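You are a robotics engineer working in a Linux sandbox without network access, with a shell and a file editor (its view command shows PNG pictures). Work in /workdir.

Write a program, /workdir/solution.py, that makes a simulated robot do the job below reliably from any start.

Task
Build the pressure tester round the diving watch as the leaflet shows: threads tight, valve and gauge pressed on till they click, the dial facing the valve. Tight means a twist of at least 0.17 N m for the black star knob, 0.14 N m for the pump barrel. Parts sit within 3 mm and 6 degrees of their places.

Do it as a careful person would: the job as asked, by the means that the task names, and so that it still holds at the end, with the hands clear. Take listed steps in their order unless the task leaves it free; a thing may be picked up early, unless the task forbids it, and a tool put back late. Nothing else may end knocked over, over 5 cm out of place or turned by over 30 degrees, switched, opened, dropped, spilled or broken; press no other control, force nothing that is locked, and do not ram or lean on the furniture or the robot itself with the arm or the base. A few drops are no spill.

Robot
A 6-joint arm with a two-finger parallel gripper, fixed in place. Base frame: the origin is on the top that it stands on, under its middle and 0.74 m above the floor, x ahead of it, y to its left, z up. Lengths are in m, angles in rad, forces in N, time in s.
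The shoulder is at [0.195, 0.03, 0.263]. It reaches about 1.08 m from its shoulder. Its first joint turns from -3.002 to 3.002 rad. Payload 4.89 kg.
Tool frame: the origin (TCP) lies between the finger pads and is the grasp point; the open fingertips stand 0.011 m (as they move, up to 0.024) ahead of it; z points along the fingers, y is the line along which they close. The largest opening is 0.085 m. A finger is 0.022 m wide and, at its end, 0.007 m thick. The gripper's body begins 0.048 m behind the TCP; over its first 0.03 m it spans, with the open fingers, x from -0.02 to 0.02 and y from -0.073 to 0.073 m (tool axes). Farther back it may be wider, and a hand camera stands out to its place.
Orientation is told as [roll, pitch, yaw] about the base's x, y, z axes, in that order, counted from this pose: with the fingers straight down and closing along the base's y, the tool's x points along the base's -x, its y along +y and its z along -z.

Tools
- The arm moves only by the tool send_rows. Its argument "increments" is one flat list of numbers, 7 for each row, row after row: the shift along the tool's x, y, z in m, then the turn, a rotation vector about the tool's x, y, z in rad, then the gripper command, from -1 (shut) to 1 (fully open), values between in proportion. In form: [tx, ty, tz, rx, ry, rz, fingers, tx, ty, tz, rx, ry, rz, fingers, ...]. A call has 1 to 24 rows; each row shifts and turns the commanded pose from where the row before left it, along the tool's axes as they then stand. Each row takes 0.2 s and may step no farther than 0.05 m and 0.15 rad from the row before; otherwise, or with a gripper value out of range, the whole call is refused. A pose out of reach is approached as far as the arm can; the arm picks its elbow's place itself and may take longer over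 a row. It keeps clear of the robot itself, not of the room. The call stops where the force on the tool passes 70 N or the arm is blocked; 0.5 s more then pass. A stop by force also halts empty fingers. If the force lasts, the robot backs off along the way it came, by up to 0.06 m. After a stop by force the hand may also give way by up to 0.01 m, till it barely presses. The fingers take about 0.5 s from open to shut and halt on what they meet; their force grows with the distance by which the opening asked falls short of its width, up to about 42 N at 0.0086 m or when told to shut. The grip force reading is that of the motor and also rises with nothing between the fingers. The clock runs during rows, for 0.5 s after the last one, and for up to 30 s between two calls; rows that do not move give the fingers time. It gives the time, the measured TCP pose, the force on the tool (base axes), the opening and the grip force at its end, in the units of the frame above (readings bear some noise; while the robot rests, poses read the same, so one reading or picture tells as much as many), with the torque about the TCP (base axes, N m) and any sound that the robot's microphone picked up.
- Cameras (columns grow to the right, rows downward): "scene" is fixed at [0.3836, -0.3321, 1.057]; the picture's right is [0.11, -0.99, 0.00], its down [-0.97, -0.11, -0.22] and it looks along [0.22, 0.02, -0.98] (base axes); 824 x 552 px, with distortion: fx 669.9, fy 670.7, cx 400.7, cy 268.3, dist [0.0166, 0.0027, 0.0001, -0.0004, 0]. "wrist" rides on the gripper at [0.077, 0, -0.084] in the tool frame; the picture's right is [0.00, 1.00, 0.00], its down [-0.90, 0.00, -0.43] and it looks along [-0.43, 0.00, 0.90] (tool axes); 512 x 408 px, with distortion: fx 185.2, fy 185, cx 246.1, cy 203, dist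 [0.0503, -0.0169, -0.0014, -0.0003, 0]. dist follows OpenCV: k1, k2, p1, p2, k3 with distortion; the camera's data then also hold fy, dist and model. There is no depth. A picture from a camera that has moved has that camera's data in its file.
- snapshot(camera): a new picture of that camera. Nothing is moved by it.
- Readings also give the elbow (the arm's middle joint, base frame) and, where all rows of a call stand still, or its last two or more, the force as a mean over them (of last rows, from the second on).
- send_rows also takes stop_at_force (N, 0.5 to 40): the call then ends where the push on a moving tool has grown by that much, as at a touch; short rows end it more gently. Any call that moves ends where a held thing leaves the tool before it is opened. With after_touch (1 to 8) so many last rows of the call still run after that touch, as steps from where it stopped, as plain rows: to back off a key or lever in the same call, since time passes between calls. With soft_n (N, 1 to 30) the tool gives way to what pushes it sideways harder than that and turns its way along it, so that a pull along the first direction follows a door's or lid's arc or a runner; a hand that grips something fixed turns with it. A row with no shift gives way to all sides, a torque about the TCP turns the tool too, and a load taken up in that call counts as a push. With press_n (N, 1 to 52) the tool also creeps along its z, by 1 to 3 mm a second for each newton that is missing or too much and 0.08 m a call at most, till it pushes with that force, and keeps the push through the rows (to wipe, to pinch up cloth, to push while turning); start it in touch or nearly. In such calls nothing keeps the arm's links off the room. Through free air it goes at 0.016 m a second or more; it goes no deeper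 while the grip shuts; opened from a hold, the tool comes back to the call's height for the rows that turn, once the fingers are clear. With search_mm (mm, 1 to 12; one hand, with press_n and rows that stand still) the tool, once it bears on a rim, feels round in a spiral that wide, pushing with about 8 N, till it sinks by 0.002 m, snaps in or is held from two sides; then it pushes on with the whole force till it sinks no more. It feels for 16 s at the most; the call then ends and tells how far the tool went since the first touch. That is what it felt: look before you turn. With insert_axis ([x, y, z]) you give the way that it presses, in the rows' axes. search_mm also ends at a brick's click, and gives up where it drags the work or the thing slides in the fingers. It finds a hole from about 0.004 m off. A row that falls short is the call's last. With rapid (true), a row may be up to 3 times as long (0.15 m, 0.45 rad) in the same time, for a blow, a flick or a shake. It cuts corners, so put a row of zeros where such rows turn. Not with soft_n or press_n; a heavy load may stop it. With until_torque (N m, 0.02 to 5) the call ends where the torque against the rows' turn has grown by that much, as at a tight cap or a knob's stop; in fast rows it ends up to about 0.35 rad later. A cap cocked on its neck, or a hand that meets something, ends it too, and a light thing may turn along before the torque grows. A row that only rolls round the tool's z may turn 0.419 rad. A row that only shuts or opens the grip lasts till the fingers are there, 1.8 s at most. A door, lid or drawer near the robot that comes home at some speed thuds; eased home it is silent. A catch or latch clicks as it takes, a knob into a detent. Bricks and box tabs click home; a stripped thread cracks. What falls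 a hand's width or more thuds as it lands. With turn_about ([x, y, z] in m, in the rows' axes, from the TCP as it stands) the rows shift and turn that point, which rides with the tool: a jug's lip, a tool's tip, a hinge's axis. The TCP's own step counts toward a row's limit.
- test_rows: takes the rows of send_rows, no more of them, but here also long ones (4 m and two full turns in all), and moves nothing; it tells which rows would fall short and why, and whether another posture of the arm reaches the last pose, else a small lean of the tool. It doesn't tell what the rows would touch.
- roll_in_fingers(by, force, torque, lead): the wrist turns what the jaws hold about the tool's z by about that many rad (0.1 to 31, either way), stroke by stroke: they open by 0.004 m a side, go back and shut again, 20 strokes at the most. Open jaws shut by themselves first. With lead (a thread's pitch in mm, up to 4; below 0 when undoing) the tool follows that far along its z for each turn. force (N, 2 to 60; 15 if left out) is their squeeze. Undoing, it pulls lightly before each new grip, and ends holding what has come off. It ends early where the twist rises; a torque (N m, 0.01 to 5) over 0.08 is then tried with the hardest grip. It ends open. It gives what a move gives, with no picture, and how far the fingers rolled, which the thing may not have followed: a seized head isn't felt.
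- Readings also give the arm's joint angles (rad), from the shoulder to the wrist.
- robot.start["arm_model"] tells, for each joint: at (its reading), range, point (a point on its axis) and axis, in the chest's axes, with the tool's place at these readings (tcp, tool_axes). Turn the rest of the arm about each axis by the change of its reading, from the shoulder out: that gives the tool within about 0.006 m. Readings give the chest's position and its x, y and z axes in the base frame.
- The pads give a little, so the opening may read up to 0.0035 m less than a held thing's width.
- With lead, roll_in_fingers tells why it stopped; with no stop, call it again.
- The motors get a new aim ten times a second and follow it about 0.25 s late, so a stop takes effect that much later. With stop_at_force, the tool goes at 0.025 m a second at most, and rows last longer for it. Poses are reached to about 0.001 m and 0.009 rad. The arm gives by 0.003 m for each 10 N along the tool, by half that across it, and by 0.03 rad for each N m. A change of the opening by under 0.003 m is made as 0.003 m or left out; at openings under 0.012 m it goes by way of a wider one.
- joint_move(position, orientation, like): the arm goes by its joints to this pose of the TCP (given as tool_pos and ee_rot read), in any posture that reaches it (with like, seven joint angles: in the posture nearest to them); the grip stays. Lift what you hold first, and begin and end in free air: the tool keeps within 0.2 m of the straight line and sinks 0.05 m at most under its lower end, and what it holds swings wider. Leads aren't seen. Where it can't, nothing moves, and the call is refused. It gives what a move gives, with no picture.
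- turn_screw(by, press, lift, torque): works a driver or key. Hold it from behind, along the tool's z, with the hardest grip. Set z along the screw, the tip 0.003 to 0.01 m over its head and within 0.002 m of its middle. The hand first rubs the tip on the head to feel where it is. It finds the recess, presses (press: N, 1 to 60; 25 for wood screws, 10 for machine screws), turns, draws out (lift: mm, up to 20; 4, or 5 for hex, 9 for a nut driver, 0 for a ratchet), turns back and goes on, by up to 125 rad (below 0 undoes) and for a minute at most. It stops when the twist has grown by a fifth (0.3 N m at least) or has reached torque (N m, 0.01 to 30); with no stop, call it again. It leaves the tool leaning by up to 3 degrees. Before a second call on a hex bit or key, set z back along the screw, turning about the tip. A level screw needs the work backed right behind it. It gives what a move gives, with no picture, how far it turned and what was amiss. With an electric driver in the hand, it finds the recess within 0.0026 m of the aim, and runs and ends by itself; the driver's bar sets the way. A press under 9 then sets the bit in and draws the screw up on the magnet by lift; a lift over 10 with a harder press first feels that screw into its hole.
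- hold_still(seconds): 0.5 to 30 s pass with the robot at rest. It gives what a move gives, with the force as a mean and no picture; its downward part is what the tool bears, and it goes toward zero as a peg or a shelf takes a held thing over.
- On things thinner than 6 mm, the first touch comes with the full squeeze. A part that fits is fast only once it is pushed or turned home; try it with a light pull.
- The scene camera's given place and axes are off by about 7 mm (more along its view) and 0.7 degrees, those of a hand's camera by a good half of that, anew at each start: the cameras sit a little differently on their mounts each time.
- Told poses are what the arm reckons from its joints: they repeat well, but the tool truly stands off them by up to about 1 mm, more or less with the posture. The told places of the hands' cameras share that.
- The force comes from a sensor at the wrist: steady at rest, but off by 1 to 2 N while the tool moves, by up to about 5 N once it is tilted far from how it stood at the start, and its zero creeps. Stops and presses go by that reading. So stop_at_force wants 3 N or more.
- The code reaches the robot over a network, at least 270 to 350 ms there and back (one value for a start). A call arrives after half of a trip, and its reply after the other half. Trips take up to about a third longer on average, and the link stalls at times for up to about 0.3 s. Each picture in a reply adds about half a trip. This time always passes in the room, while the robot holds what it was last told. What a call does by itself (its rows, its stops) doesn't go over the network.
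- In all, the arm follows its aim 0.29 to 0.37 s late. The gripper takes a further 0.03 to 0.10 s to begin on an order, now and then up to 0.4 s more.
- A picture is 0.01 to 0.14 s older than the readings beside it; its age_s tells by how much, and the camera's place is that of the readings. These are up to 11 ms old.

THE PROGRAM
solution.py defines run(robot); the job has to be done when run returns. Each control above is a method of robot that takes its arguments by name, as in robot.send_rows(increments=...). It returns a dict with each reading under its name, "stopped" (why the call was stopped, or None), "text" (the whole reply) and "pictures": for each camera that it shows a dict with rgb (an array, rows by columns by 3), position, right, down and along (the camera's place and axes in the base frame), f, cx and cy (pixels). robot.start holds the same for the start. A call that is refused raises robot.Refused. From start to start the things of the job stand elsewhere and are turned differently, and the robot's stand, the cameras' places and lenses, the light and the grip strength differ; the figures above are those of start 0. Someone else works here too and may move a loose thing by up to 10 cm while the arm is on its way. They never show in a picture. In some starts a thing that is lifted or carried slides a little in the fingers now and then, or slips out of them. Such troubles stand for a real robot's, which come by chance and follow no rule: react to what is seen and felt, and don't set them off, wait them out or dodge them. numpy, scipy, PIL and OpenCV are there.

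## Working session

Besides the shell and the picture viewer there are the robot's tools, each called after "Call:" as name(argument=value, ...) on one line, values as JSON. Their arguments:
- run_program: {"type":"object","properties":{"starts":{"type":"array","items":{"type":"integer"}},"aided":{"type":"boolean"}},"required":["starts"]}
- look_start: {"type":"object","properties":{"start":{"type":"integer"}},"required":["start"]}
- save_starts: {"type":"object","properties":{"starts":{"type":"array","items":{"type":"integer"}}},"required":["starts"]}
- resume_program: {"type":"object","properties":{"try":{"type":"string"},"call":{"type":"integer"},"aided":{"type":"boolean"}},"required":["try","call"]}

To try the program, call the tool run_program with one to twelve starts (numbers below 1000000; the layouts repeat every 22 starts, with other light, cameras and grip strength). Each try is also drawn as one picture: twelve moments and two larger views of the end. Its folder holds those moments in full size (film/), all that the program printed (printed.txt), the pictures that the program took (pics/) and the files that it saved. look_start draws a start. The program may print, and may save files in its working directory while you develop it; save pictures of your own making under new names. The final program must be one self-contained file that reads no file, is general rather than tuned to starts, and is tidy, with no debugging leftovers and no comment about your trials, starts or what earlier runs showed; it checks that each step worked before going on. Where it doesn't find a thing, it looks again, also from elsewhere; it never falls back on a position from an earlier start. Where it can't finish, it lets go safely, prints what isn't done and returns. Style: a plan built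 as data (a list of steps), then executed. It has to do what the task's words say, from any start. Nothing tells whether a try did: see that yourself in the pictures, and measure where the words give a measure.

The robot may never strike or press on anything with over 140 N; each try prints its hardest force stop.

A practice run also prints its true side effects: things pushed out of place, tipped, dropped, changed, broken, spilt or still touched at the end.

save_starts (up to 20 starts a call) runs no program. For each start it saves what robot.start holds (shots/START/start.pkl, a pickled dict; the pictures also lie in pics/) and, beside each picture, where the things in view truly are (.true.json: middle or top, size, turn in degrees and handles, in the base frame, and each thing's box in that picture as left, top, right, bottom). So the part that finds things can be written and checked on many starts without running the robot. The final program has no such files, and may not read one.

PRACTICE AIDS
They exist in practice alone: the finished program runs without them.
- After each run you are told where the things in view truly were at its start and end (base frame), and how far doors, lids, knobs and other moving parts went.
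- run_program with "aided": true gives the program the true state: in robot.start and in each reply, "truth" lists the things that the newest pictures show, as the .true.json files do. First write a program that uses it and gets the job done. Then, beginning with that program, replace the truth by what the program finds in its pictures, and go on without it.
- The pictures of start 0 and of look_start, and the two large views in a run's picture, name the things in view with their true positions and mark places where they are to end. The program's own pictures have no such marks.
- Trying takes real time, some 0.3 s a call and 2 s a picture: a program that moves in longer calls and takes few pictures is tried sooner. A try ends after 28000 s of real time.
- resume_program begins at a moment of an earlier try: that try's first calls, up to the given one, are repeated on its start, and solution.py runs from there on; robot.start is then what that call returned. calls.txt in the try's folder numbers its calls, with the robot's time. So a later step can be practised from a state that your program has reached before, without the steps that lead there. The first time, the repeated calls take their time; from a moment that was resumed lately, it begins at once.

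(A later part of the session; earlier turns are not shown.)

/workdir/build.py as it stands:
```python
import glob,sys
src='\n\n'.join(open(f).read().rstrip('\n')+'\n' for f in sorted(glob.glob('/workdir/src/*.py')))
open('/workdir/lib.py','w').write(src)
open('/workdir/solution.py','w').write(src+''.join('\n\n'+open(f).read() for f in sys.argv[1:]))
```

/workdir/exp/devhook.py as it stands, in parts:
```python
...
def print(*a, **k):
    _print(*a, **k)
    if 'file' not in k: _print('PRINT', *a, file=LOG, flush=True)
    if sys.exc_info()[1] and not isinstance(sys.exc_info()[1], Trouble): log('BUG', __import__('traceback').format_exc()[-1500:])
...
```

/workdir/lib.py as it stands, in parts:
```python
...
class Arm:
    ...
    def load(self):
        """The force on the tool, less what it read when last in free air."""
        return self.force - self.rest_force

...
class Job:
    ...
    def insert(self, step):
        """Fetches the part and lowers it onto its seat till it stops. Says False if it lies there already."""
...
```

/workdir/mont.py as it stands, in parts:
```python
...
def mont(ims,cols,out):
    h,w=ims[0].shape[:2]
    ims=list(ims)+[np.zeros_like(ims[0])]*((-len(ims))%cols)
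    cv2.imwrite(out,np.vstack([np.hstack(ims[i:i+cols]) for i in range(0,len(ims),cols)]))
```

```bash
cd /workdir && for s in 306 307; do echo "#### $s"; awk '/===== 1 /{f=1} f' runs/035_start$s/log.txt | grep -vE '^[0-9]+ snap|^> ' | cut -c1-165 | head -150; done
```

```text
#### 306
===== 1 lay the black ring round the boss call 46 t 81.8
48 send 17  t117 [ 233.7 -162.7   80.4] F [ 0.3 -0.6  2.5] T [-0.05, -0.04, -0.04] o 85.1 0.0  
51 send 22  t124 [ 228.5 -139.7   89.1] F [ 0.5 -1.2  1.4] T [0.09, -0.03, -0.08] o 85.1 0.0  
54 send 24  t130 [ 203.4 -160.5  141.5] F [0.4 0.1 1.6] T [-0.1, 0.01, -0.01] o 85.1 0.0  
55 send 15  t134 [ 189.9 -177.6  150.1] F [0.3 0.1 1.4] T [-0.09, 0.06, -0.02] o 85.1 0.1  
located ring 0.59 [ 216.4 -131.3   19.3] err [1.4 0.7 0.3] tilt 1.1 true 0
TAKE lean 30 hold 0 at [ 4.2 26.3 26.8] cost 2.54 open 23.4 23.4 tilts [31, 30] to [  95.2 -472.4    1.5] tilt 0
57 send 1  t140 [ 189.9 -177.5  150. ] F [0.6 0.  1.1] T [-0.06, 0.08, 0.01] o 22.9 0.0  
58 send 17  t144 [ 255.  -135.    86.9] F [ 0.7 -0.8  2.8] T [-0.08, -0.11, -0.06] o 22.9 0.1  
60 send 4  t146 [ 244.9 -123.1   60.8] F [ 0.5 -1.   2.7] T [-0.05, -0.1, -0.08] o 22.9 0.1  
61 send 2  t148 [ 244.2 -124.4   61.2] F [ 0.5 -1.4  2.8] T [0.02, -0.1, -0.11] o 22.9 0.1  
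62 send 2  t149 [ 244.6 -124.2   61.1] F [ 0.9 -0.8  3. ] T [-0.06, -0.09, -0.06] o 22.9 0.1  
63 send 2  t150 [ 245.2 -123.2   61. ] F [ 0.2 -0.8  2.5] T [-0.05, -0.13, -0.07] o 22.9 0.2  
64 send 3 {'stop_at_force': 5} t152 [ 238.6 -117.6   46.1] F [ 0.4 -0.9  2.6] T [-0.03, -0.13, -0.07] o 22.9 0.1  
65 send 6 {'stop_at_force': 3} t154 [ 236.7 -115.7   42. ] F [ 0.6 -1.1  4.2] T [-0.1, -0.1, -0.05] o 23.2 0.3 stopped in row 6: the force on the tool chang 
66 send 1  t156 [ 236.7 -115.8   42. ] F [ 1.  -0.8  3.7] T [-0.09, -0.1, -0.04] o 22.9 0.0  
reached [-0.  0.  2.] [-0.3  0.  -0. ]
67 send 1  t157 [ 236.8 -116.    42.5] F [ 1.2 -1.2  3.2] T [-0.02, -0.06, -0.06] o 4.3 33.8  
68 send 3 {'stop_at_force': 8} t159 [ 236.9 -116.4   54.5] F [ 0.9 -1.   2.3] T [-0.01, -0.06, -0.08] o 4.3 33.8  
69 send 4  t161 [ 236.8 -115.7   92.4] F [ 0.6 -0.9  2.7] T [-0.04, -0.1, -0.06] o 4.3 33.7  
in hand [-1.8  0.8 -0.8] [3.5 2.5 1.9] [0.28, 0.73] err [2.  1.4 2.3] tilt 4.6 true 0
71 send 24  t167 [ 156.7 -405.8  249.1] F [ 0.7 -0.6  2.5] T [-0.03, -0.07, -0.05] o 4.3 33.1  
72 send 20  t172 [ 110.1 -452.3   59.1] F [ 0.7 -1.   2.2] T [0.03, -0.07, -0.06] o 4.3 33.8  
in hand [-1.8  0.8 -0.9] [3.5 2.5 1.9] [0.8, 0.81] err [1.9 1.3 1.2] tilt 0.3 true 4
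74 send 4  t174 [ 110.  -452.2   31.6] F [ 0.4 -0.5  2.3] T [-0.04, -0.11, -0.06] o 4.3 33.8  
75 send 2  t176 [ 109.  -452.4   31.6] F [ 0.4 -0.6  2.4] T [-0.03, -0.13, -0.05] o 4.3 33.2  
76 send 2  t177 [ 108.9 -451.6   32.3] F [ 0.6 -0.6  2.1] T [-0.02, -0.08, -0.05] o 4.3 33.4  
77 send 2  t178 [ 108.8 -451.6   32.3] F [ 1.  -0.6  2.3] T [-0.03, -0.04, -0.02] o 4.3 33.7  
78 send 10 {'stop_at_force': 3} t181 [ 109.8 -452.1   28.3] F [ 0.6 -0.4  2.1] T [-0.06, -0.06, -0.05] o 4.3 33.5 stopped in row 7: the force on the tool chang 
79 send 4  t183 [ 112.9 -454.4   35.7] F [ 0.6 -0.7  2.3] T [-0.02, -0.07, -0.07] o 22.9 0.0  
80 send 7  t185 [ 149.9 -482.7  124.8] F [ 0.3 -0.5  2.1] T [-0.06, -0.11, -0.06] o 22.9 0.1  
81 send 1  t186 [ 149.9 -482.6  124.5] F [ 0.5 -0.4  2.1] T [-0.07, -0.08, -0.05] o 22.9 0.0  
82 send 1  t188 [ 149.9 -482.6  124.5] F [ 0.7 -0.5  1.6] T [-0.03, -0.02, -0.06] o 85.1 0.1  
83 send 9  t191 [ 100.2 -482.3   75.2] F [-0.2  0.3  0.2] T [-0.05, -0.03, 0.0] o 85.1 0.0  
86 send 18  t196 [  88.3 -485.3   74.6] F [-0.1  0.2  1.7] T [-0.12, -0.01, -0.04] o 85.1 0.0  
89 send 24  t203 [  99.6 -479.7   95.9] F [ 0.2 -0.2  1.2] T [-0.03, -0.04, -0.03] o 85.1 0.1  
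90 send 15  t207 [ 107.8 -480.4   74.7] F [ 0.3 -0.6  2.2] T [0.01, -0.07, -0.05] o 85.1 0.0  
located ring 0.77 [  95.4 -473.5    2.8] err [ 1.4  0.5 -0.2] tilt 0.6 true 0
TAKE lean 0 hold 0 at [-6.  26.3 25.7] cost 0.76 open 23.4 23.4 tilts [1, 0] to [ 240.1 -399.3   36. ] tilt 0
92 send 1  t210 [ 107.8 -480.5   74.8] F [ 0.4 -0.7  2.3] T [0.01, -0.06, -0.06] o 22.9 0.1  
93 send 24  t216 [ 102.4 -451.2   76.7] F [ 0.2 -0.3  0.3] T [0.02, -0.01, 0.0] o 22.9 0.0  
94 send 3  t217 [ 102.5 -449.3   75.7] F [ 0.5 -0.2  0.7] T [0.0, 0.04, 0.0] o 22.9 0.1  
96 send 4  t220 [ 102.2 -448.8   45.8] F [0.3 0.  0.8] T [-0.01, 0.02, 0.0] o 22.9 0.1  
97 send 2  t221 [ 103.4 -448.9   45.8] F [-0.1  0.5  0.4] T [-0.07, -0.04, 0.01] o 22.9 0.0  
98 send 2  t222 [ 101.8 -448.    45.9] F [ 0.1 -0.2  0.2] T [0.02, 0.0, 0.0] o 22.9 0.1  
99 send 2  t224 [ 103.4 -448.9   46.9] F [-0.1  0.1  0.7] T [-0.02, -0.04, 0.0] o 22.9 0.0  
100 send 3 {'stop_at_force': 5} t225 [ 103.5 -448.7   29.1] F [ 0.1 -0.3  0.4] T [0.02, 0.01, 0.01] o 22.9 0.0  
101 send 4 {'stop_at_force': 3} t227 [ 102.3 -448.7   26. ] F [ 0.2 -0.1  1. ] T [0.0, 0.01, 0.02] o 22.9 0.1  
reached [ 0.3 -0.4  0.1] [-0.1 -0.1 -0. ]
102 send 1  t229 [ 102.1 -448.8   26.4] F [-0.6 -0.8  1.9] T [-0.02, 0.01, -0.03] o 6.5 35.8  
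103 send 4 {'stop_at_force': 8} t230 [ 101.9 -448.6   37.8] F [ 0.  -0.2 -0.2] T [0.02, -0.01, 0.0] o 6.5 35.5  
104 send 4  t232 [ 102.  -448.    76.3] F [0.  0.  0.2] T [-0.02, -0.03, 0.0] o 6.5 35.3  
in hand [5.6 0.3 0.1] [ 0.5 -0.5  1. ] [-0.02, 0.73] err [1.4 0.7 0.3] tilt 0.2 true 1
106 send 21  t237 [ 194.4 -421.9  189.1] F [-0.4 -0.2  1.1] T [0.01, -0.09, 0.0] o 0.0 28.7 stopped in row 15: the held thing left the to {'heard': 'thud'}
PRINT lay the black ring round the boss: the part slipped out of the fingers
107 send 2  t238 [ 194.6 -421.5  209.3] F [-0.3  0.1  0. ] T [-0.02, -0.06, 0.01] o 0.0 29.4  
108 send 1  t239 [ 194.6 -421.7  209.3] F [-0.2  0.1  0.3] T [-0.04, -0.05, 0.0] o 0.0 29.7  
109 send 1  t241 [ 194.6 -421.6  209.3] F [-0.3  0.  -0.1] T [-0.02, -0.06, 0.01] o 85.1 0.1  
110 send 4  t243 [ 173.  -435.5  169.6] F [0.  0.6 0.2] T [-0.09, -0.01, -0.01] o 85.1 0.1  
112 send 18  t248 [ 147.2 -489.   158.7] F [0.3 0.  1.9] T [-0.09, 0.07, -0.02] o 85.1 0.0  
114 send 24  t254 [ 196.5 -473.8  180.8] F [ 0.2 -0.6  1.5] T [0.0, -0.03, -0.03] o 85.1 0.0  
115 send 15  t258 [ 224.  -467.9  159.3] F [ 0.2 -0.8  1.8] T [0.04, -0.07, -0.04] o 85.1 0.1  
117 send 15  t263 [ 203.1 -391.1  159.4] F [-0.5 -0.4 -0.6] T [0.02, -0.05, 0.03] o 85.1 0.0  
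119 send 6  t266 [ 241.1 -397.5  170.3] F [-0.4 -0.3  0.3] T [0.01, -0.07, 0.0] o 85.1 0.1  
121 send 19  t271 [ 189.  -399.9  160.7] F [-0.7  0.5  0.3] T [-0.09, -0.09, -0.01] o 85.1 0.0  
looked round ring -1.0  [(array([ 164., -304.,    7.]), 8)]
123 send 12  t276 [ 135.5 -162.7  166.8] F [ 0.4 -0.9  2.1] T [0.0, -0.03, -0.04] o 85.1 0.0  
125 send 11  t280 [ 271.  -118.4  172.9] F [-0.2  0.1  0.1] T [-0.02, -0.07, -0.01] o 85.1 0.0  
127 send 7  t283 [ 437.8 -117.5  142.5] F [-0.5 -0.4  0.2] T [0.04, -0.09, 0.01] o 85.1 0.0  
129 send 6  t285 [ 438.3 -286.2  143. ] F [-0.1  0.3  0.8] T [-0.05, -0.05, 0.0] o 85.1 0.2  
131 send 6  t288 [ 278.5 -285.9  143.2] F [ 0.2 -0.4  0.2] T [0.05, 0.01, -0.02] o 85.1 0.1  
133 send 8  t291 [ 160.8 -289.2  166.1] F [ 0.4 -1.3  1.1] T [0.18, -0.02, -0.09] o 85.1 0.1  
135 send 7  t294 [ 110.  -457.2  142.8] F [-0.1  0.3  0.6] T [-0.06, -0.02, -0.01] o 85.1 0.1  
137 send 11  t298 [ 279.8 -459.1  143.7] F [0.  0.1 0.5] T [-0.02, -0.03, 0.0] o 85.1 0.0  
139 send 7  t301 [ 440.4 -458.4  143.8] F [ 0.  -0.2  0.7] T [0.0, -0.02, -0.01] o 85.1 0.1  
141 send 6  t304 [ 441.5 -627.2  143.5] F [-0.5  0.1  0.4] T [-0.03, -0.09, 0.01] o 85.1 0.0  
143 send 6  t306 [ 281.5 -630.4  142.7] F [ 0.8 -0.5  0.3] T [0.04, 0.09, -0.01] o 85.1 0.0  
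145 send 6  t309 [ 111.4 -629.7  143. ] F [ 0.2 -0.7  0.1] T [0.09, 0.0, 0.0] o 85.1 0.0  
147 send 6  t312 [ 113.3 -801.2  141.5] F [0.1 0.  0.2] T [-0.02, 0.01, -0.01] o 85.1 0.1  
149 send 6  t314 [ 282.7 -798.4  142.8] F [-0.6 -0.1  0.2] T [-0.01, -0.12, 0.01] o 85.1 0.0  
151 send 6  t317 [ 442.8 -797.5  142.9] F [-0.2 -0.3  0.4] T [0.03, -0.06, 0.0] o 85.1 0.0  
leaflet+boards [0.64, 0.77, 0.82, 0.62, 0.79]
SURVEY mount [-5.4 -1.   1.2] [-0.  -0.7  0.4]  ring:1 stand:2 watch:1 cylinder:1 seal:1 lid:2 knob:2 knob:1 knob:2 valve:2 gauge:2 barrel:1 plunger:1
153 send 21  t346 [ 171.2 -309.8   78.2] F [ 0.3 -0.3  0.5] T [0.04, 0.01, 0.02] o 85.1 0.0  
155 send 24  t353 [ 155.9 -300.5  166.7] F [ 0.2 -0.6  0.1] T [0.08, 0.01, 0.0] o 85.1 0.2  
156 send 6  t355 [ 153.8 -299.9   77.2] F [-0.2 -0.3  0.8] T [0.03, -0.05, -0.01] o 85.1 0.1  
158 send 24  t362 [ 144.9 -329.3  150.3] F [ 0.2 -0.2  1.3] T [-0.02, 0.03, -0.02] o 85.1 0.0  
159 send 15  t366 [ 138.  -348.6  136.6] F [-0.1 -0.2  2.1] T [-0.08, 0.0, -0.02] o 85.1 0.1  
located ring 0.75 [ 164.5 -303.7    5.1] err [ 0.5  0.3 -1.9] tilt 8.0 true 8
TAKE lean 7 hold 0 at [ 0.1 26.3 25.9] cost 0.81 open 23.4 23.4 tilts [15, 8] to [ 239.4 -399.1   36. ] tilt 0
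161 send 1  t368 [ 138.  -348.6  136.5] F [ 0.2 -0.4  2.2] T [-0.05, 0.05, 0.0] o 23.2 0.0  
162 send 22  t374 [ 184.  -318.5   79.4] F [ 0.  -0.5  1.3] T [0.01, -0.03, -0.02] o 23.2 0.1  
164 send 4  t376 [ 186.4 -310.9   49.3] F [ 0.2 -0.3  1.4] T [-0.03, 0.0, -0.01] o 23.2 0.0  
165 send 2  t377 [ 185.4 -312.    49.5] F [ 0.5 -0.3  1.5] T [-0.02, 0.05, -0.02] o 23.2 0.0  
166 send 2  t379 [ 186.3 -311.    50.5] F [ 0.1 -0.4  1.4] T [-0.03, 0.0, -0.02] o 23.2 0.0  
167 send 2  t380 [ 186.5 -311.5   49.7] F [ 0.4 -0.6  1.5] T [0.01, 0.05, 0.01] o 23.2 0.1  
168 send 3 {'stop_at_force': 5} t382 [ 187.8 -306.8   33.1] F [-0.3 -0.1  1.5] T [-0.06, -0.07, -0.02] o 23.2 0.0  
169 send 3 {'stop_at_force': 3} t383 [ 187.5 -307.3   30.4] F [ 0.3 -0.9  1.8] T [0.05, 0.01, 0.0] o 23.2 0.1  
reached [-0.6 -0.4 -0.2] [ 0.2  0.2 -0.1]
170 send 1  t385 [ 187.5 -307.2   30.5] F [ 0.2 -0.3  1.8] T [-0.04, 0.0, -0.01] o 6.8 36.0  
171 send 3 {'stop_at_force': 8} t386 [ 187.6 -307.9   42.8] F [0.2 0.  1. ] T [-0.04, 0.01, -0.01] o 6.5 36.5  
172 send 4  t388 [ 187.7 -307.1   80.3] F [-0.1  0.1  1.4] T [-0.09, -0.03, -0.04] o 6.5 36.2  
in hand [3.2 0.3 0.6] [ 2.6 -2.2  0.9] [0.14, 0.67] err [ 1.1  1.4 -1.5] tilt 4.6 true 7
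174 send 24  t395 [ 238.8 -371.7  185.5] F [ 0.  -0.8  0.9] T [0.08, -0.03, -0.03] o 6.5 36.2  
175 send 3  t396 [ 248.5 -375.   184.3] F [ 0.1 -0.6  0.8] T [0.06, -0.03, -0.03] o 6.5 35.8  
in hand [3.2 0.3 0.5] [ 2.6 -2.2  0.8] [0.71, 0.71] err [ 1.   1.4 -0.8] tilt 0.2 true 2
host seen 0.67 [0.  0.  0.8] [-0.1  0.3  0. ] [ 238.7 -398.3] -90.0
177 send 1  t398 [ 247.6 -375.3  184.2] F [0.  0.1 0.7] T [-0.04, -0.02, -0.02] o 6.5 36.4  
178 send 15 {'stop_at_force': 10} t404 [ 248.6 -375.3   68.1] F [ 0.1 -0.2  1.2] T [0.0, -0.02, 0.0] o 6.5 36.6  
in hand [3.3 0.3 0.5] [ 2.6 -2.2  0.9] [0.67, 0.69] err [ 0.1  1.1 -0.9] tilt 0.2 true 2
host seen 0.59 [ 0.   0.  -0.4] [-0.3  0.2  0. ] [ 238.9 -398.3] -90.0
180 send 1  t406 [ 248.6 -375.3   68.1] F [ 0.1 -0.4  1.1] T [0.03, -0.02, 0.0] o 6.5 36.1  
181 send 1 {'stop_at_force': 10} t407 [ 248.4 -374.4   65.2] F [ 0.1 -0.3  0.9] T [0.03, -0.03, -0.02] o 6.5 35.9  
182 send 2  t408 [ 248.4 -374.4   65.2] F [-0.1 -0.4  1.4] T [0.03, -0.08, -0.02] o 6.5 35.9  
183 send 22 {'stop_at_force': 5} t411 [ 248.8 -375.    59.6] F [-0.5 -1.   1.7] T [0.08, -0.12, -0.05] o 6.5 36.3 stopped in row 9: the force on the tool chang 
inserted 12.5 [-0.4 -0.6  0.3]
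  SHIFTED black seal ring 8 tilt 3 -> 9 z 0.03
184 send 4  t413 [ 248.7 -375.    67.6] F [-0.7 -0.1  0.6] T [0.0, -0.12, -0.03] o 22.9 0.0  
185 send 8  t416 [ 248.7 -374.9  177.4] F [-0.1 -0.5  0.4] T [0.07, -0.03, -0.03] o 22.9 0.1  
186 send 1  t417 [ 248.8 -375.1  177.4] F [-0.2 -0.6  0.1] T [0.08, -0.04, -0.05] o 22.9 0.1  
187 send 1  t418 [ 248.8 -375.1  177.4] F [-0.1 -0.5  0.6] T [0.07, -0.04, -0.04] o 85.1 0.1  
188 send 5  t420 [ 278.2 -398.9  126.1] F [-0.2 -0.5  0.9] T [0.07, -0.08, -0.04] o 85.1 0.1  
190 send 22  t426 [ 286.7 -370.8  164. ] F [-1.1 -0.4  0.1] T [0.06, -0.14, 0.0] o 85.1 0.0  
192 send 15  t431 [ 266.3 -447.5  163.4] F [-0.3 -0.4  2.2] T [-0.06, -0.12, -0.06] o 85.1 0.1  
inspected 0.41 [0.1 4.6] 5.7 err [ 0.9  1.3 -0.9] tilt 5.7 true 9 yaw -64 z 0.03
194 send 1  t433 [ 266.4 -447.4  163.5] F [ 0.1 -0.8  2.2] T [-0.02, -0.07, -0.05] o 53.3 0.1  
195 send 24  t439 [ 249.7 -422.9  190.1] F [ 0.1 -0.7  1.5] T [0.05, -0.03, -0.01] o 53.3 0.0  
196 send 18  t444 [ 239.3 -400.1  182.5] F [-0.4  0.3  0.3] T [-0.04, -0.07, 0.0] o 53.3 0.0  
197 send 14  t447 [ 239.6 -398.4   72. ] F [-0.4 -0.5  0.7] T [0.06, -0.08, 0.01] o 53.3 0.0  
198 send 2  t449 [ 239.7 -399.4   72.1] F [-0.3 -0.1  0.7] T [-0.02, -0.07, 0.02] o 53.3 0.1  
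199 send 2  t450 [ 238.7 -399.9   72.4] F [-0.5  0.4  0.6] T [-0.07, -0.08, 0.01] o 53.3 0.1  
200 send 2  t452 [ 239.6 -399.6   73.3] F [-0.8  0.1  0.5] T [-0.03, -0.13, -0.01] o 53.3 0.0  
201 send 3 {'stop_at_force': 5} t453 [ 238.7 -398.7   56.5] F [-0.2  1.4  4.1] T [-0.05, -0.17, 0.03] o 53.3 0.6  
202 send 15 {'stop_at_force': 5} t455 [ 239.3 -399.3   55.6] F [-1.3  1.   2.4] T [-0.04, -0.09, 0.02] o 53.3 0.1 stopped in row 4: the force on the tool chang 
203 send 3  t457 [ 239.4 -399.2   51.9] F [ 0.7 -2.   3.3] T [-0.03, 0.0, -0.02] o 53.6 0.3  
pushed 14 [ 240.2 -398.6   52.4] [ 1.5 -2.1  2.8] 0
204 send 2  t458 [ 239.6 -399.4   47.3] F [-0.1 -0.1  0.5] T [0.0, -0.03, 0.01] o 53.3 0.2  
pushed 14 [ 240.4 -398.8   47.8] [ 0.7 -0.2  0. ] 0
205 send 3  t460 [ 239.9 -399.7   46.5] F [0.3 1.7 8.7] T [0.07, 0.0, 0.02] o 53.6 1.0  
pushed 14 [ 240.7 -399.1   47. ] [1.1 1.6 8.2] 0
206 send 1  t461 [ 239.7 -399.6   46.4] F [-0.1  0.5 12.1] T [-0.05, 0.0, 0.01] o 54.0 2.7  
pushed 14 [ 240.5 -399.    46.9] [ 0.7  0.4 11.6] 0
207 send 1  t462 [ 240.  -399.8   46.3] F [ 0.4  3.  15.2] T [0.08, 0.0, -0.01] o 54.4 3.7  
pushed 14 [ 240.8 -399.2   46.8] [ 1.2  2.9 14.7] 0
208 send 9  t463 [ 239.8 -398.5   79.3] F [-0.2 -0.3  0.5] T [0.02, -0.03, -0.02] o 53.3 0.0 stopped in row 3: the held thing left the too 
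pressed 14 0
209 send 6  t466 [ 239.7 -398.2  159.2] F [-0.1  0.1  0.4] T [-0.02, -0.04, -0.01] o 53.3 0.0  
210 send 1  t467 [ 239.6 -398.3  159.2] F [-0.3  0.1  0.6] T [-0.02, -0.06, 0.0] o 85.1 0.1  
211 send 3  t469 [ 237.1 -403.9  174.4] F [-0.2  0.3 -0.2] T [-0.05, -0.05, 0.0] o 85.1 0.0  
213 send 23  t475 [ 238.7 -343.1  163. ] F [-0.9 -0.4 -0.6] T [0.03, -0.13, 0.07] o 85.1 0.1  
#### 307
===== 1 lay the black ring round the boss call 62 t 123.8
63 send 21  t159 [ 236.3 -143.9   64.2] F [ 0.  -0.2  3.3] T [0.04, -0.33, 0.01] o 85.1 0.1  
65 send 17  t164 [ 159.2 -188.7  149.7] F [ 0.2  0.8 -0.7] T [-0.1, 0.07, -0.02] o 85.1 0.1  
68 send 24  t171 [ 199.6 -176.6  150.6] F [-0.5  0.5  0.3] T [-0.08, -0.04, -0.02] o 85.1 0.1  
69 send 14  t175 [ 229.6 -168.9  150.2] F [-0.4  0.1  1.3] T [-0.05, -0.09, -0.01] o 85.1 0.1  
located ring 0.7 [ 187.1 -142.4   18.7] err [ 2.1  0.6 -0.3] tilt 1.2 true 0
TAKE lean 38 hold 0 at [ 7.4 26.3 26.1] cost 2.72 open 23.4 23.4 tilts [39, 37] to [ 354.  -339.5    1.5] tilt 0
71 send 1  t179 [ 229.6 -168.8  150.1] F [-0.3  0.2  1.3] T [-0.07, -0.07, 0.01] o 23.2 0.0  
72 send 24  t185 [ 226.8 -124.1   90.1] F [-0.4 -0.1  3.1] T [0.02, -0.27, 0.01] o 23.2 0.1  
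73 send 5  t187 [ 225.2 -116.5   81.5] F [-0.1 -0.6  3.3] T [0.08, -0.3, -0.02] o 23.2 0.1  
75 send 4  t189 [ 205.6 -116.4   57.9] F [-0.2  0.3  3.1] T [-0.03, -0.3, 0.09] o 23.2 0.1  
76 send 2  t191 [ 205.9 -117.1   58. ] F [-0.1  0.   3.5] T [0.01, -0.33, 0.03] o 23.2 0.0  
77 send 2  t192 [ 206.4 -116.3   57.1] F [-0.6 -0.3  3.3] T [0.05, -0.37, 0.01] o 23.2 0.0  
78 send 2  t193 [ 205.6 -116.7   58.2] F [-0.5  0.   2.7] T [0.04, -0.3, 0.03] o 23.2 0.1  
79 send 3 {'stop_at_force': 5} t195 [ 195.9 -116.4   44.6] F [-0.2 -0.1  3.3] T [0.03, -0.31, 0.03] o 23.2 0.2  
80 send 4 {'stop_at_force': 3} t197 [ 192.9 -117.3   41.6] F [ 0.  -0.1  3.4] T [0.04, -0.29, 0.02] o 23.2 0.0  
reached [ 0.2 -0.6  0.8] [-0.3 -0.1 -0.2]
81 send 1  t198 [ 192.9 -117.4   41.7] F [-1.  -0.3  3.6] T [-0.02, -0.32, 0.0] o 4.3 39.8  
82 send 4 {'stop_at_force': 8} t200 [ 193.  -117.1   53.4] F [-0.6 -0.3  2.8] T [0.06, -0.32, 0.0] o 4.3 39.1  
83 send 4  t202 [ 192.8 -117.7   92. ] F [-0.6 -0.3  2.4] T [0.04, -0.28, -0.03] o 4.3 39.1  
in hand [-4.5  1.1 -3. ] [3.3 3.4 2.2] [0.07, 0.75] err [1.8 2.1 1.5] tilt 5.4 true 0
85 send 24  t208 [ 371.7 -307.7   74.5] F [-0.6  0.8  0.9] T [-0.15, -0.05, 0.01] o 4.3 39.3  
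86 send 3  t210 [ 374.9 -329.9   57.8] F [-0.4  0.8  1.5] T [-0.21, -0.05, 0.0] o 4.3 39.4  
in hand [-4.7  1.2 -3.1] [3.4 3.4 2.1] [0.77, 0.78] err [2.5 0.6 2.4] tilt 0.2 true 6
88 send 4  t212 [ 375.6 -329.1   31.3] F [-0.1  1.3  1. ] T [-0.24, 0.03, 0.04] o 4.3 39.7  
89 send 10 {'stop_at_force': 3} t214 [ 375.4 -328.9   29.7] F [-0.6  0.8  1.2] T [-0.19, -0.04, 0.0] o 4.3 39.8 stopped in row 5: the force on the tool chang 
90 send 4  t216 [ 377.2 -332.6   36.6] F [-0.1  1.1  0.8] T [-0.19, 0.02, 0.02] o 22.9 0.0  
91 send 3  t217 [ 384.4 -348.7   61.3] F [-0.4  1.4  0.5] T [-0.21, 0.0, 0.01] o 22.9 0.1  
92 send 1  t218 [ 384.3 -348.8   61.2] F [-0.1  1.4  0.2] T [-0.2, 0.03, 0.03] o 22.9 0.1  
93 send 1  t220 [ 384.3 -348.8   61.2] F [-0.2  0.9  0.2] T [-0.13, 0.04, 0.01] o 84.8 0.1  
94 send 4  t222 [ 369.8 -369.6   69.6] F [-0.4  0.5  0.5] T [-0.08, -0.03, -0.01] o 84.8 0.1  
96 send 22  t228 [ 364.8 -346.4   76.6] F [0.1 0.4 1.7] T [-0.09, -0.04, 0.03] o 84.8 0.1  
98 send 14  t232 [ 360.5 -328.3   76.8] F [ 0.  -0.6  0.7] T [0.11, -0.01, 0.0] o 84.8 0.0  
located ring 0.84 [ 353.2 -339.8    3.9] err [1.2 0.2 0.9] tilt 0.1 true 0
TAKE lean 0 hold 0 at [ 3.  26.3 24.6] cost 0.74 open 23.4 23.4 tilts [0, 0] to [ 240.5 -449.3   36. ] tilt 0
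100 send 1  t235 [ 360.7 -328.2   77.6] F [ 0.  -0.5  0.3] T [0.07, -0.02, 0.0] o 23.2 0.0  
101 send 14  t239 [ 336.2 -361.1   74.9] F [ 0.   0.6 -0.1] T [-0.1, 0.03, -0.01] o 23.2 0.0  
103 send 4  t241 [ 336.  -361.7   46.4] F [0.1 0.4 0.5] T [-0.06, 0.05, 0.03] o 23.2 0.1  
104 send 2  t243 [ 335.9 -361.9   45.3] F [-0.1  0.3 -0.4] T [-0.06, 0.0, 0.0] o 23.2 0.1  
105 send 2  t244 [ 336.8 -360.6   46.4] F [-0.1  0.1  0.2] T [-0.03, 0.01, 0.02] o 23.2 0.1  
106 send 2  t245 [ 336.8 -361.4   45.2] F [ 0.2 -0.1  0. ] T [-0.01, 0.05, 0.03] o 23.2 0.1  
107 send 3 {'stop_at_force': 5} t247 [ 336.  -361.9   29.1] F [0.1 0.4 0.4] T [-0.04, 0.01, 0.01] o 23.2 0.1  
108 send 7 {'stop_at_force': 3} t249 [ 336.1 -361.3   24.1] F [-0.1 -0.2  1.3] T [0.03, -0.02, 0.02] o 23.2 0.1 stopped in row 7: the force on the tool chang 
109 send 1  t250 [ 336.1 -361.4   24.1] F [ 0.4 -0.6  0.6] T [0.11, 0.04, 0.02] o 23.2 0.0  
reached [-0.2  0.1  1.6] [-0.1  0.4  0.2]
110 send 1  t252 [ 336.1 -361.5   25.2] F [-0.2 -0.2  0. ] T [0.02, -0.04, 0.02] o 6.8 41.8  
111 send 4 {'stop_at_force': 8} t254 [ 336.1 -361.5   36.7] F [ 0.   0.3 -0.6] T [-0.06, 0.01, -0.01] o 6.8 42.1  
112 send 4  t256 [ 336.  -361.4   74.7] F [ 0.2 -0.1 -0.6] T [0.0, 0.06, 0.0] o 6.8 42.7  
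in hand [-3.   0.2 -0.1] [ 1.1 -0.4 -0.5] [0.11, 0.73] err [1.1 0.1 0.5] tilt 0.9 true 0
114 send 24  t262 [ 304.9 -385.3  190.3] F [ 0.2 -0.4  0. ] T [0.06, 0.07, 0.0] o 6.8 42.5  
115 send 24  t268 [ 253.7 -416.9  183.2] F [-0.2 -0.1 -0.2] T [0.02, -0.02, 0.02] o 6.8 42.1  
116 send 7  t270 [ 240.  -423.3  181.2] F [ 0.4  0.3 -0.2] T [-0.02, 0.09, 0.03] o 6.8 42.3  
in hand [-3.   0.1 -0.1] [ 1.1 -0.4 -0.5] [0.63, 0.63] err [0.8 0.7 1.4] tilt 0.1 true 1
host seen 0.64 [0.  0.  0.1] [ 0.   0.2 -0. ] [ 240.7 -449.6] -90.0
118 send 1  t272 [ 240.1 -423.3  181.1] F [ 0.8  0.1 -0.7] T [-0.01, 0.13, 0.03] o 6.8 42.4  
119 send 15 {'stop_at_force': 10} t277 [ 239.4 -424.    67.9] F [0.2 0.  0.3] T [-0.01, 0.06, 0.01] o 6.8 42.1  
in hand [-3.   0.1 -0.1] [ 1.1 -0.4 -0.5] [0.56, 0.56] err [1.5 0.6 1.2] tilt 0.0 true 1
host seen 0.49 [0.  0.  0.1] [ 0.2  0.2 -0. ] [ 241.6 -449.2] -90.3
121 send 1  t279 [ 240.5 -423.5   67.8] F [ 0.3  0.1 -0.3] T [-0.03, 0.07, 0.01] o 6.8 42.1  
122 send 1 {'stop_at_force': 10} t280 [ 240.1 -423.8   63.7] F [ 0.  -0.5  0.6] T [0.05, 0.03, 0.03] o 6.8 42.2  
123 send 2  t282 [ 241.4 -423.9   64.6] F [-0.5  0.   0.1] T [-0.01, -0.05, 0.02] o 6.8 42.6  
124 send 2  t283 [ 240.1 -423.    64.6] F [-0.3  0.1  0. ] T [0.01, -0.04, 0.03] o 6.8 42.6  
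125 send 2  t285 [ 240.4 -424.2   64.5] F [ 0.4  0.1 -0.3] T [0.0, 0.06, 0.02] o 6.8 42.2  
126 send 22 {'stop_at_force': 5} t287 [ 240.5 -424.3   58.3] F [0.4 0.1 0.8] T [-0.01, 0.06, 0.04] o 6.8 42.5 stopped in row 9: the force on the tool chang 
inserted 11.9 [0.  0.  1.1]
  SHIFTED black seal ring 11 tilt 1 -> 0 z 0.025
127 send 4  t289 [ 240.3 -424.    66.9] F [ 0.2  0.1 -0.6] T [0.0, 0.04, 0.0] o 22.9 0.0  
128 send 9  t292 [ 240.1 -423.8  186.7] F [ 0.   0.2 -0.5] T [-0.03, 0.0, 0.03] o 22.9 0.1  
129 send 1  t293 [ 240.1 -423.9  186.5] F [-0.2  0.4 -0.4] T [-0.06, -0.02, 0.03] o 22.9 0.1  
130 send 1  t295 [ 240.1 -423.9  186.5] F [-0.1  0.  -0.9] T [0.0, 0.0, 0.03] o 85.1 0.0  
131 send 3  t296 [ 236.4 -449.6  173.6] F [0.9 0.6 0. ] T [-0.09, 0.16, 0.04] o 85.1 0.0  
133 send 19  t302 [ 267.9 -400.7  163. ] F [ 0.1 -0.7  0.8] T [0.14, -0.03, 0.02] o 85.1 0.1  
135 send 15  t306 [ 289.3 -478.1  163.6] F [-0.1  0.2  1.3] T [-0.06, -0.05, 0.01] o 85.1 0.0  
inspected 0.53 [0.5 0.5] 5.6 err [1.1 0.5 0. ] tilt 5.6 true 0 yaw 162 z 0.025
137 send 1  t309 [ 289.4 -478.1  163.7] F [-0.7  0.3  1.7] T [-0.08, -0.14, 0.0] o 53.3 0.1  
138 send 23  t314 [ 239.6 -449.8  182.6] F [ 0.  -0.5  0.1] T [0.08, 0.02, 0.03] o 53.3 0.0  
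139 send 14  t318 [ 239.6 -450.2   71.5] F [ 0.1 -0.2  0.3] T [0.01, 0.04, 0.04] o 53.3 0.2  
140 send 2  t319 [ 239.4 -450.2   72.2] F [-0.3  0.6 -0.3] T [-0.11, -0.01, 0.04] o 53.3 0.0  
141 send 2 {'stop_at_force': 5} t321 [ 239.5 -449.3   56.9] F [ 0.2 -0.1 -0.2] T [0.01, 0.04, 0.02] o 53.3 0.0  
142 send 17 {'stop_at_force': 5} t324 [ 239.4 -449.5   47.1] F [0.4 0.6 0.9] T [-0.06, 0.08, 0.01] o 53.3 0.2 stopped in row 13: the force on the tool chan 
143 send 3  t326 [ 239.2 -449.6   46.8] F [-1.2  2.9 10.3] T [0.04, 0.02, 0.04] o 54.0 2.7  
pushed 14 [ 240.2 -449.    47.2] [-0.9  2.3 10.6] 0
144 send 1  t327 [ 239.1 -449.7   46.7] F [-1.2  4.1 14. ] T [0.06, -0.01, 0.01] o 54.4 3.0  
pushed 14 [ 240.1 -449.1   47.1] [-0.9  3.5 14.3] 0
145 send 9  t329 [ 239.2 -449.3   83.3] F [-0.5  0.1 -0.3] T [-0.01, -0.05, -0.01] o 53.3 0.1 stopped in row 3: the held thing left the too 
pressed 14 0
146 send 6  t331 [ 239.1 -449.   163.1] F [ 0.1  0.  -0.3] T [0.03, 0.0, 0.02] o 53.3 0.1  
147 send 1  t333 [ 239.2 -449.2  163. ] F [-0.1 -0.1 -0.6] T [0.04, -0.03, 0.02] o 85.1 0.0  
148 send 3  t334 [ 237.3 -446.5  174.4] F [-0.1 -0.3  0. ] T [0.05, 0.02, -0.01] o 85.1 0.1  
150 send 19  t340 [ 221.7 -479.6  128.5] F [-0.1  0.6 -0.8] T [-0.07, -0.03, -0.02] o 85.1 0.1  
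152 send 24  t346 [ 258.1 -477.4  181.8] F [-0.1  1.   0.6] T [-0.17, 0.01, 0.02] o 85.1 0.0  
153 send 16  t350 [ 288.3 -478.1  163.3] F [-0.4  0.8  1.1] T [-0.12, -0.08, 0.01] o 85.1 0.1  
inspected 0.58 [ 0.3 -0.1] 0.5 err [ 1.1  0.5 -0.6] tilt 0.5 true 0 yaw 162 z 0.025
===== END 350.0
155 send 2  t352 [ 288.3 -478.   184.1] F [-0.4  0.7  0.8] T [-0.1, -0.07, 0.03] o 85.1 0.1  
156 send 3  t354 [ 288.2 -477.9  223.5] F [0.  0.1 1. ] T [-0.01, 0.0, 0.0] o 85.1 0.1  
cpu 48.348781093 rss 348
```

```bash
cd /workdir && ls runs/034_start306/pics | grep png | sed -n 20,62p | tr '\n' ' '; echo; sed -n 150,230p runs/034_start306/calls.txt | awk '{printf "%s:%s:%s ", $1,$2,substr($4,1,4)}'; echo; echo; sed -n 60,190p runs/034_start307/calls.txt | awk '{printf "%s:%s:%s ", $1,$2,substr($4,1,4)}'; cat mont.py
```

```text
049_wrist.png 052_wrist.png 054_wrist.png 057_wrist.png 061_wrist.png 065_wrist.png 070_wrist.png 074_wrist.png 087_wrist.png 091_wrist.png 1002_wrist.png 1012_wrist.png 1016_wrist.png 1019_wrist.png 1029_wrist.png 1036_wrist.png 1038_wrist.png 1040_wrist.png 1042_wrist.png 1044_wrist.png 1046_wrist.png 1049_wrist.png 104_wrist.png 1059_wrist.png 1062_wrist.png 1074_wrist.png 1076_wrist.png 1078_wrist.png 1081_wrist.png 108_wrist.png 1091_wrist.png 1094_wrist.png 1097_wrist.png 1107_wrist.png 1114_wrist.png 1116_wrist.png 1118_wrist.png 1120_wrist.png 1123_wrist.png 1125_wrist.png 1129_wrist.png 1139_wrist.png 113_wrist.png 
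150:313.8:snap 151:319.8:send 152:323.3:send 153:323.7:snap 154:326.1:send 155:328.7:send 156:329.0:snap 157:331.1:send 158:332.4:send 159:333.8:send 160:335.2:send 161:336.9:send 162:338.7:send 163:340.1:send 164:341.3:send 165:342.4:send 166:344.9:send 167:346.6:send 168:348.4:send 169:348.8:snap 170:353.6:send 171:353.9:snap 172:357.9:send 173:358.2:snap 174:363.8:send 175:364.1:snap 176:368.8:send 177:369.2:snap 178:374.2:send 179:374.5:snap 180:380.5:send 181:384.1:send 182:384.4:snap 183:386.7:send 184:390.9:send 185:391.2:snap 186:393.2:send 187:394.9:send 188:396.7:send 189:398.1:send 190:399.5:send 191:401.1:send 192:402.5:send 193:403.7:send 194:405.3:send 195:407.1:send 196:407.5:snap 197:412.6:send 198:413.0:snap 199:413.5:test 200:419.3:send 201:423.3:send 202:423.6:snap 203:425.9:send 204:426.3:test 205:432.1:send 206:432.4:snap 207:434.5:send 208:435.9:send 209:437.3:send 210:438.7:send 211:440.4:send 212:442.6:send 213:443.8:send 214:445.2:send 215:446.8:send 216:448.6:send 217:449.0:snap 218:454.2:send 219:454.5:snap 220:456.0:send 221:461.5:send 222:461.9:snap 223:463.3:send 224:464.5:send 225:465.9:send 226:467.3:send 227:468.7:send 228:471.8:send 229:473.8:send 230:476.6:send 

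60:119.8:send 61:120.1:snap 62:155.4:send 63:155.8:snap 64:160.5:send 65:160.9:snap 66:161.4:test 67:167.1:send 68:170.9:send 69:171.3:snap 70:175.0:send 71:180.9:send 72:182.9:send 73:183.2:snap 74:185.2:send 75:186.6:send 76:188.0:send 77:189.4:send 78:191.1:send 79:193.0:send 80:194.3:send 81:195.9:send 82:197.7:send 83:198.1:snap 84:204.1:send 85:205.9:send 86:206.2:snap 87:208.2:send 88:209.5:send 89:210.9:send 90:212.3:send 91:214.3:send 92:216.1:send 93:218.3:send 94:219.5:send 95:221.1:send 96:223.1:send 97:223.4:snap 98:229.1:send 99:229.5:snap 100:233.5:send 101:233.8:snap 102:236.1:send 103:239.9:send 104:240.2:snap 105:242.2:send 106:243.6:send 107:245.1:send 108:246.4:send 109:248.2:send 110:249.8:send 111:251.0:send 112:252.8:send 113:254.3:send 114:255.7:send 115:256.9:send 116:258.5:send 117:260.1:send 118:260.5:snap 119:265.3:send 120:265.7:snap 121:269.6:send 122:269.9:snap 123:272.3:send 124:277.3:send 125:277.6:snap 126:279.6:send 127:281.0:send 128:282.4:send 129:283.8:send 130:285.5:send 131:287.3:send 132:288.6:send 133:290.0:send 134:291.4:send 135:292.8:send 136:294.0:send 137:295.6:send 138:297.4:send 139:297.7:snap 140:302.6:send 141:302.9:snap 142:307.4:send 143:307.7:snap 144:310.1:send 145:316.0:send 146:317.5:send 147:317.8:snap 148:319.8:send 149:321.2:send 150:322.6:send 151:324.0:send 152:325.7:send 153:327.5:send 154:329.1:send 155:330.9:send 156:332.3:send 157:333.7:send 158:334.9:send 159:336.5:send 160:338.1:send 161:338.4:snap 162:343.3:send 163:343.6:snap 164:349.6:send 165:352.0:send 166:352.3:snap 167:354.7:send 168:357.9:send 169:358.3:snap 170:360.3:send 171:361.7:send 172:363.2:send 173:364.6:send 174:366.2:send 175:367.8:send 176:369.2:send 177:371.0:send 178:372.8:send 179:373.1:snap 180:378.9:send 181:379.2:snap 182:380.7:send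 183:386.5:send 184:386.8:snap 185:388.3:send 186:389.4:send 187:390.8:send 188:392.2:send 189:393.6:send 190:396.6:send import cv2,numpy as np,glob,sys
def mont(ims,cols,out):
    h,w=ims[0].shape[:2]
    ims=list(ims)+[np.zeros_like(ims[0])]*((-len(ims))%cols)
    cv2.imwrite(out,np.vstack([np.hstack(ims[i:i+cols]) for i in range(0,len(ims),cols)]))
```

```bash
cd /workdir && cat > exp/t89.py <<'EOF'
import sys,glob,os,cv2,json
sys.path.insert(0,'/workdir')
from mont import mont
run=sys.argv[1]; want=[int(a) for a in sys.argv[2:]]
calls=[int(l.split()[0]) for l in open(f'runs/{run}/calls.txt') if 'snapshot' in l]
files=sorted((f for f in glob.glob(f'runs/{run}/pics/*.png') if not os.path.basename(f).startswith('000_')),key=lambda f:int(os.path.basename(f).split('_')[0]))
print(len(calls),len(files))
ims=[]
for c in want:
    f=files[calls.index(c)]; im=cv2.imread(f); print(c,f,json.load(open(f[:-3]+'json'))['position'])
    cv2.putText(im,str(c),(5,25),0,0.9,(0,255,255),2); ims.append(im)
mont(ims,3,'v/m.png')
EOF
python3 exp/t89.py 034_start306 95 109 116 127 134 148 156 185 196
```

```text
243 243
95 runs/034_start306/pics/117_wrist.png [0.0327, -0.4307, 0.1611]
109 runs/034_start306/pics/133_wrist.png [0.0286, -0.4732, 0.159]
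116 runs/034_start306/pics/141_wrist.png [0.1591, -0.5413, 0.16]
127 runs/034_start306/pics/153_wrist.png [0.1565, -0.5101, 0.159]
134 runs/034_start306/pics/161_wrist.png [0.1809, -0.4836, 0.1612]
148 runs/034_start306/pics/176_wrist.png [0.1613, -0.4457, 0.1593]
156 runs/034_start306/pics/185_wrist.png [0.0631, -0.4011, 0.1624]
185 runs/034_start306/pics/218_wrist.png [0.1012, -0.3887, 0.1617]
196 runs/034_start306/pics/229_wrist.png [0.0966, -0.4081, 0.1587]
```

View /workdir/v/m.png

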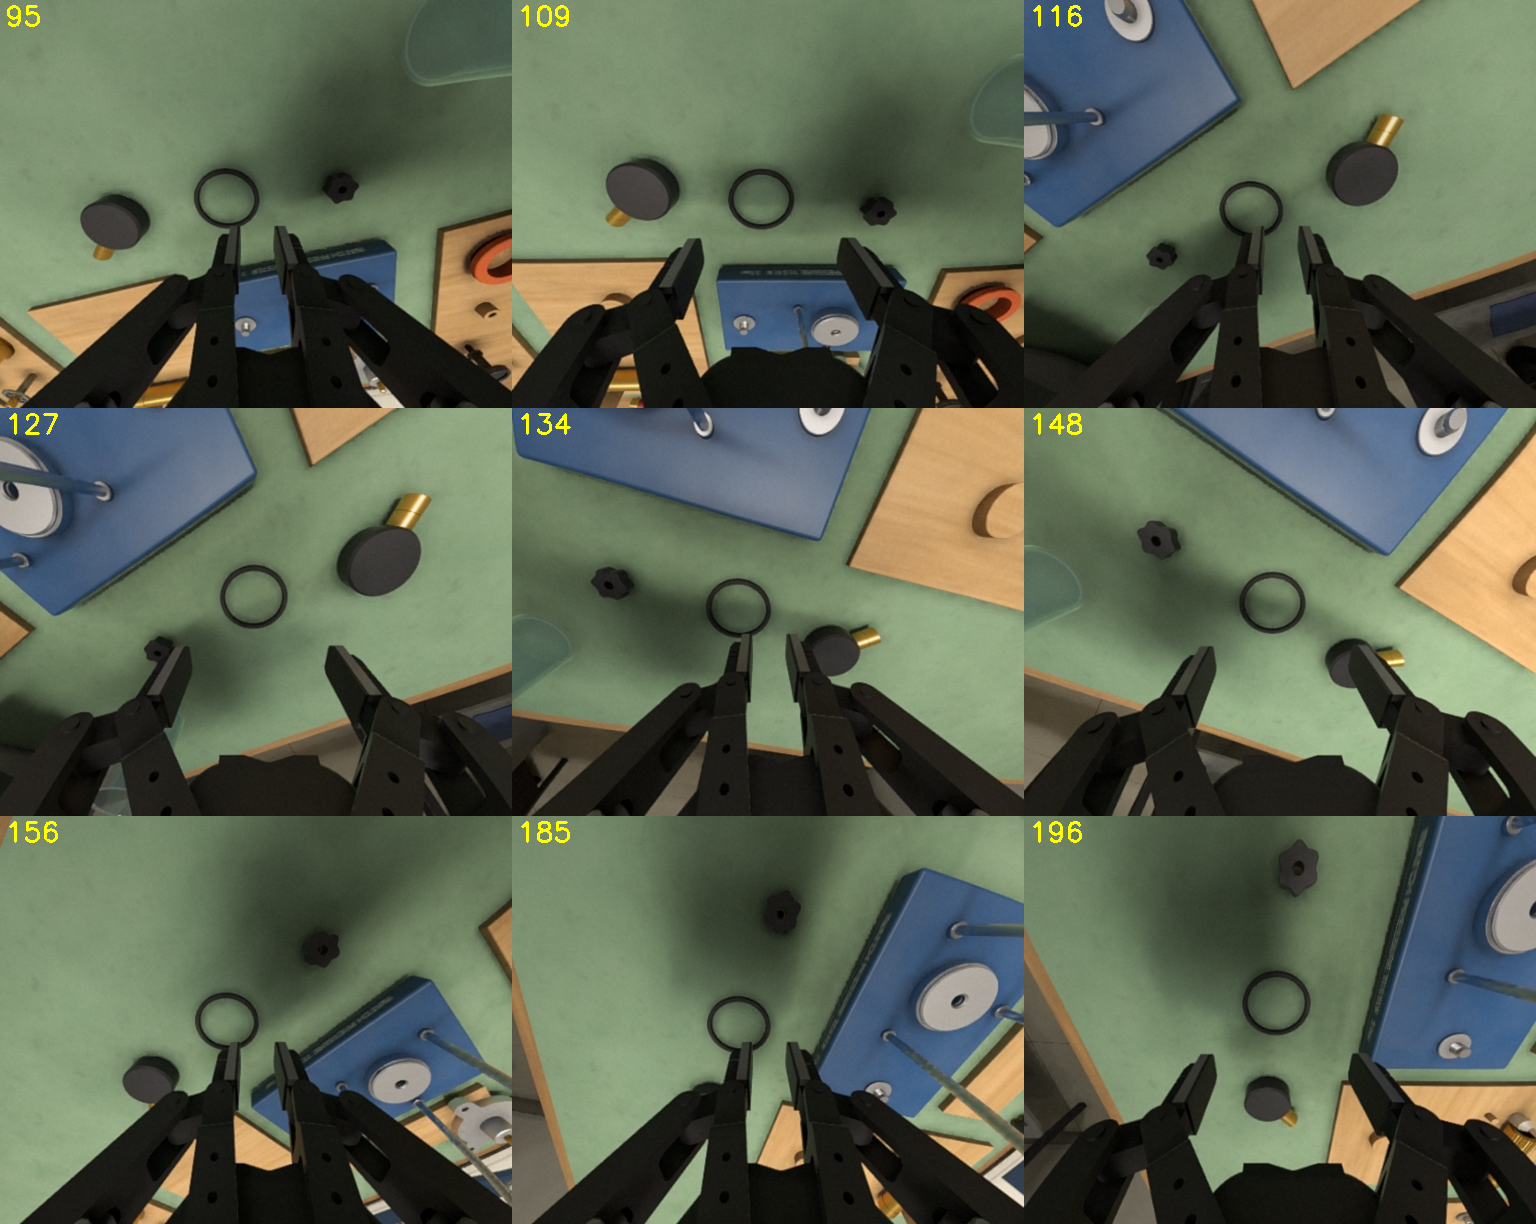

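```bash
cd /workdir && cat > solution.py <<'EOF'
def run(robot):
    s = robot.start
    print({k: v for k, v in s.items() if k not in ('pictures', 'text', 'truth', 'arm_model', 'elbow', 'chest position', 'chest axes', 'joint angles')})
EOF
```

```text
(no output)
```

Call:
resume_program(try="034_start306", call=102, aided=true)

```text
start 306: the program ran to its end; ended at 229 s after 0 calls; force stops 0; side effects: pt seal is still touched; picture: runs/036_start306/film.png
truly, at the start (base frame, m): tester base middle [0.237, -0.43, 0.067], turned -90.0 degrees; black seal ring middle [0.215, -0.132, 0.019], turned -86.0 degrees; watch stand middle [0.386, -0.23, 0.028], turned 133.0 degrees; diving watch middle [0.434, -0.115, 0.015], turned 25.0 degrees; clear cylinder middle [0.022, -0.298, 0.04], turned -156.0 degrees; orange lip seal middle [0.222, -0.233, 0.014], turned -86.0 degrees; chamber lid middle [0.378, -0.361, 0.025], turned 105.0 degrees; pump plunger middle [0.362, -0.603, 0.053], turned -159.0 degrees; black star knob middle [0.451, -0.514, 0.008], turned -24.0 degrees; black star knob middle [0.106, -0.377, 0.008], turned -179.0 degrees; black star knob middle [0.437, -0.456, 0.008], turned 150.0 degrees; pressure gauge middle [0.09, -0.583, 0.01], turned -139.0 degrees; red bleed valve middle [0.482, -0.692, 0.007], turned -92.0 degrees; pump barrel middle [0.367, -0.658, 0.021], turned -179.0 degrees; pressure tester leaflet middle [0.581, -0.43, 0.133], turned -90.0 degrees; seal board middle [0.314, -0.18, 0.01], turned -86.0 degrees
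truly, at the end (base frame, m): tester base middle [0.237, -0.43, 0.067], turned -90.0 degrees; black seal ring middle [0.099, -0.478, 0.002], turned -56.0 degrees; watch stand middle [0.386, -0.23, 0.028], turned 133.0 degrees; diving watch middle [0.434, -0.115, 0.015], turned 25.0 degrees; clear cylinder middle [0.022, -0.298, 0.04], turned -156.0 degrees; orange lip seal middle [0.222, -0.233, 0.014], turned -86.0 degrees; chamber lid middle [0.378, -0.361, 0.025], turned 105.0 degrees; pump plunger middle [0.362, -0.603, 0.053], turned -159.0 degrees; black star knob middle [0.451, -0.514, 0.008], turned -24.0 degrees; black star knob middle [0.106, -0.377, 0.008], turned -179.0 degrees; black star knob middle [0.437, -0.456, 0.008], turned 150.0 degrees; pressure gauge middle [0.09, -0.583, 0.01], turned -139.0 degrees; red bleed valve middle [0.482, -0.692, 0.007], turned -92.0 degrees; pump barrel middle [0.367, -0.658, 0.021], turned -179.0 degrees; knob board middle [0.37, -0.43, 0.004], turned -90.0 degrees; pump board middle [0.305, -0.654, 0.022], turned -90.0 degrees
{'stopped': None, 'clock': 228.4, 'tool_pos': [0.1061, -0.4508, 0.0282], 'ee_rot': [0.009, 0.005, -0.269], 'wrist_force': [0.6, 2.6, 7.2], 'mean force': [0.38, 1.77, 5.94], 'torque': [0.01, -0.04, 0.02], 'opening': 0.0, 'gripper_force': 27.0, "joints allow a turn about the tool's z of": [4.538, -1.571]}
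```

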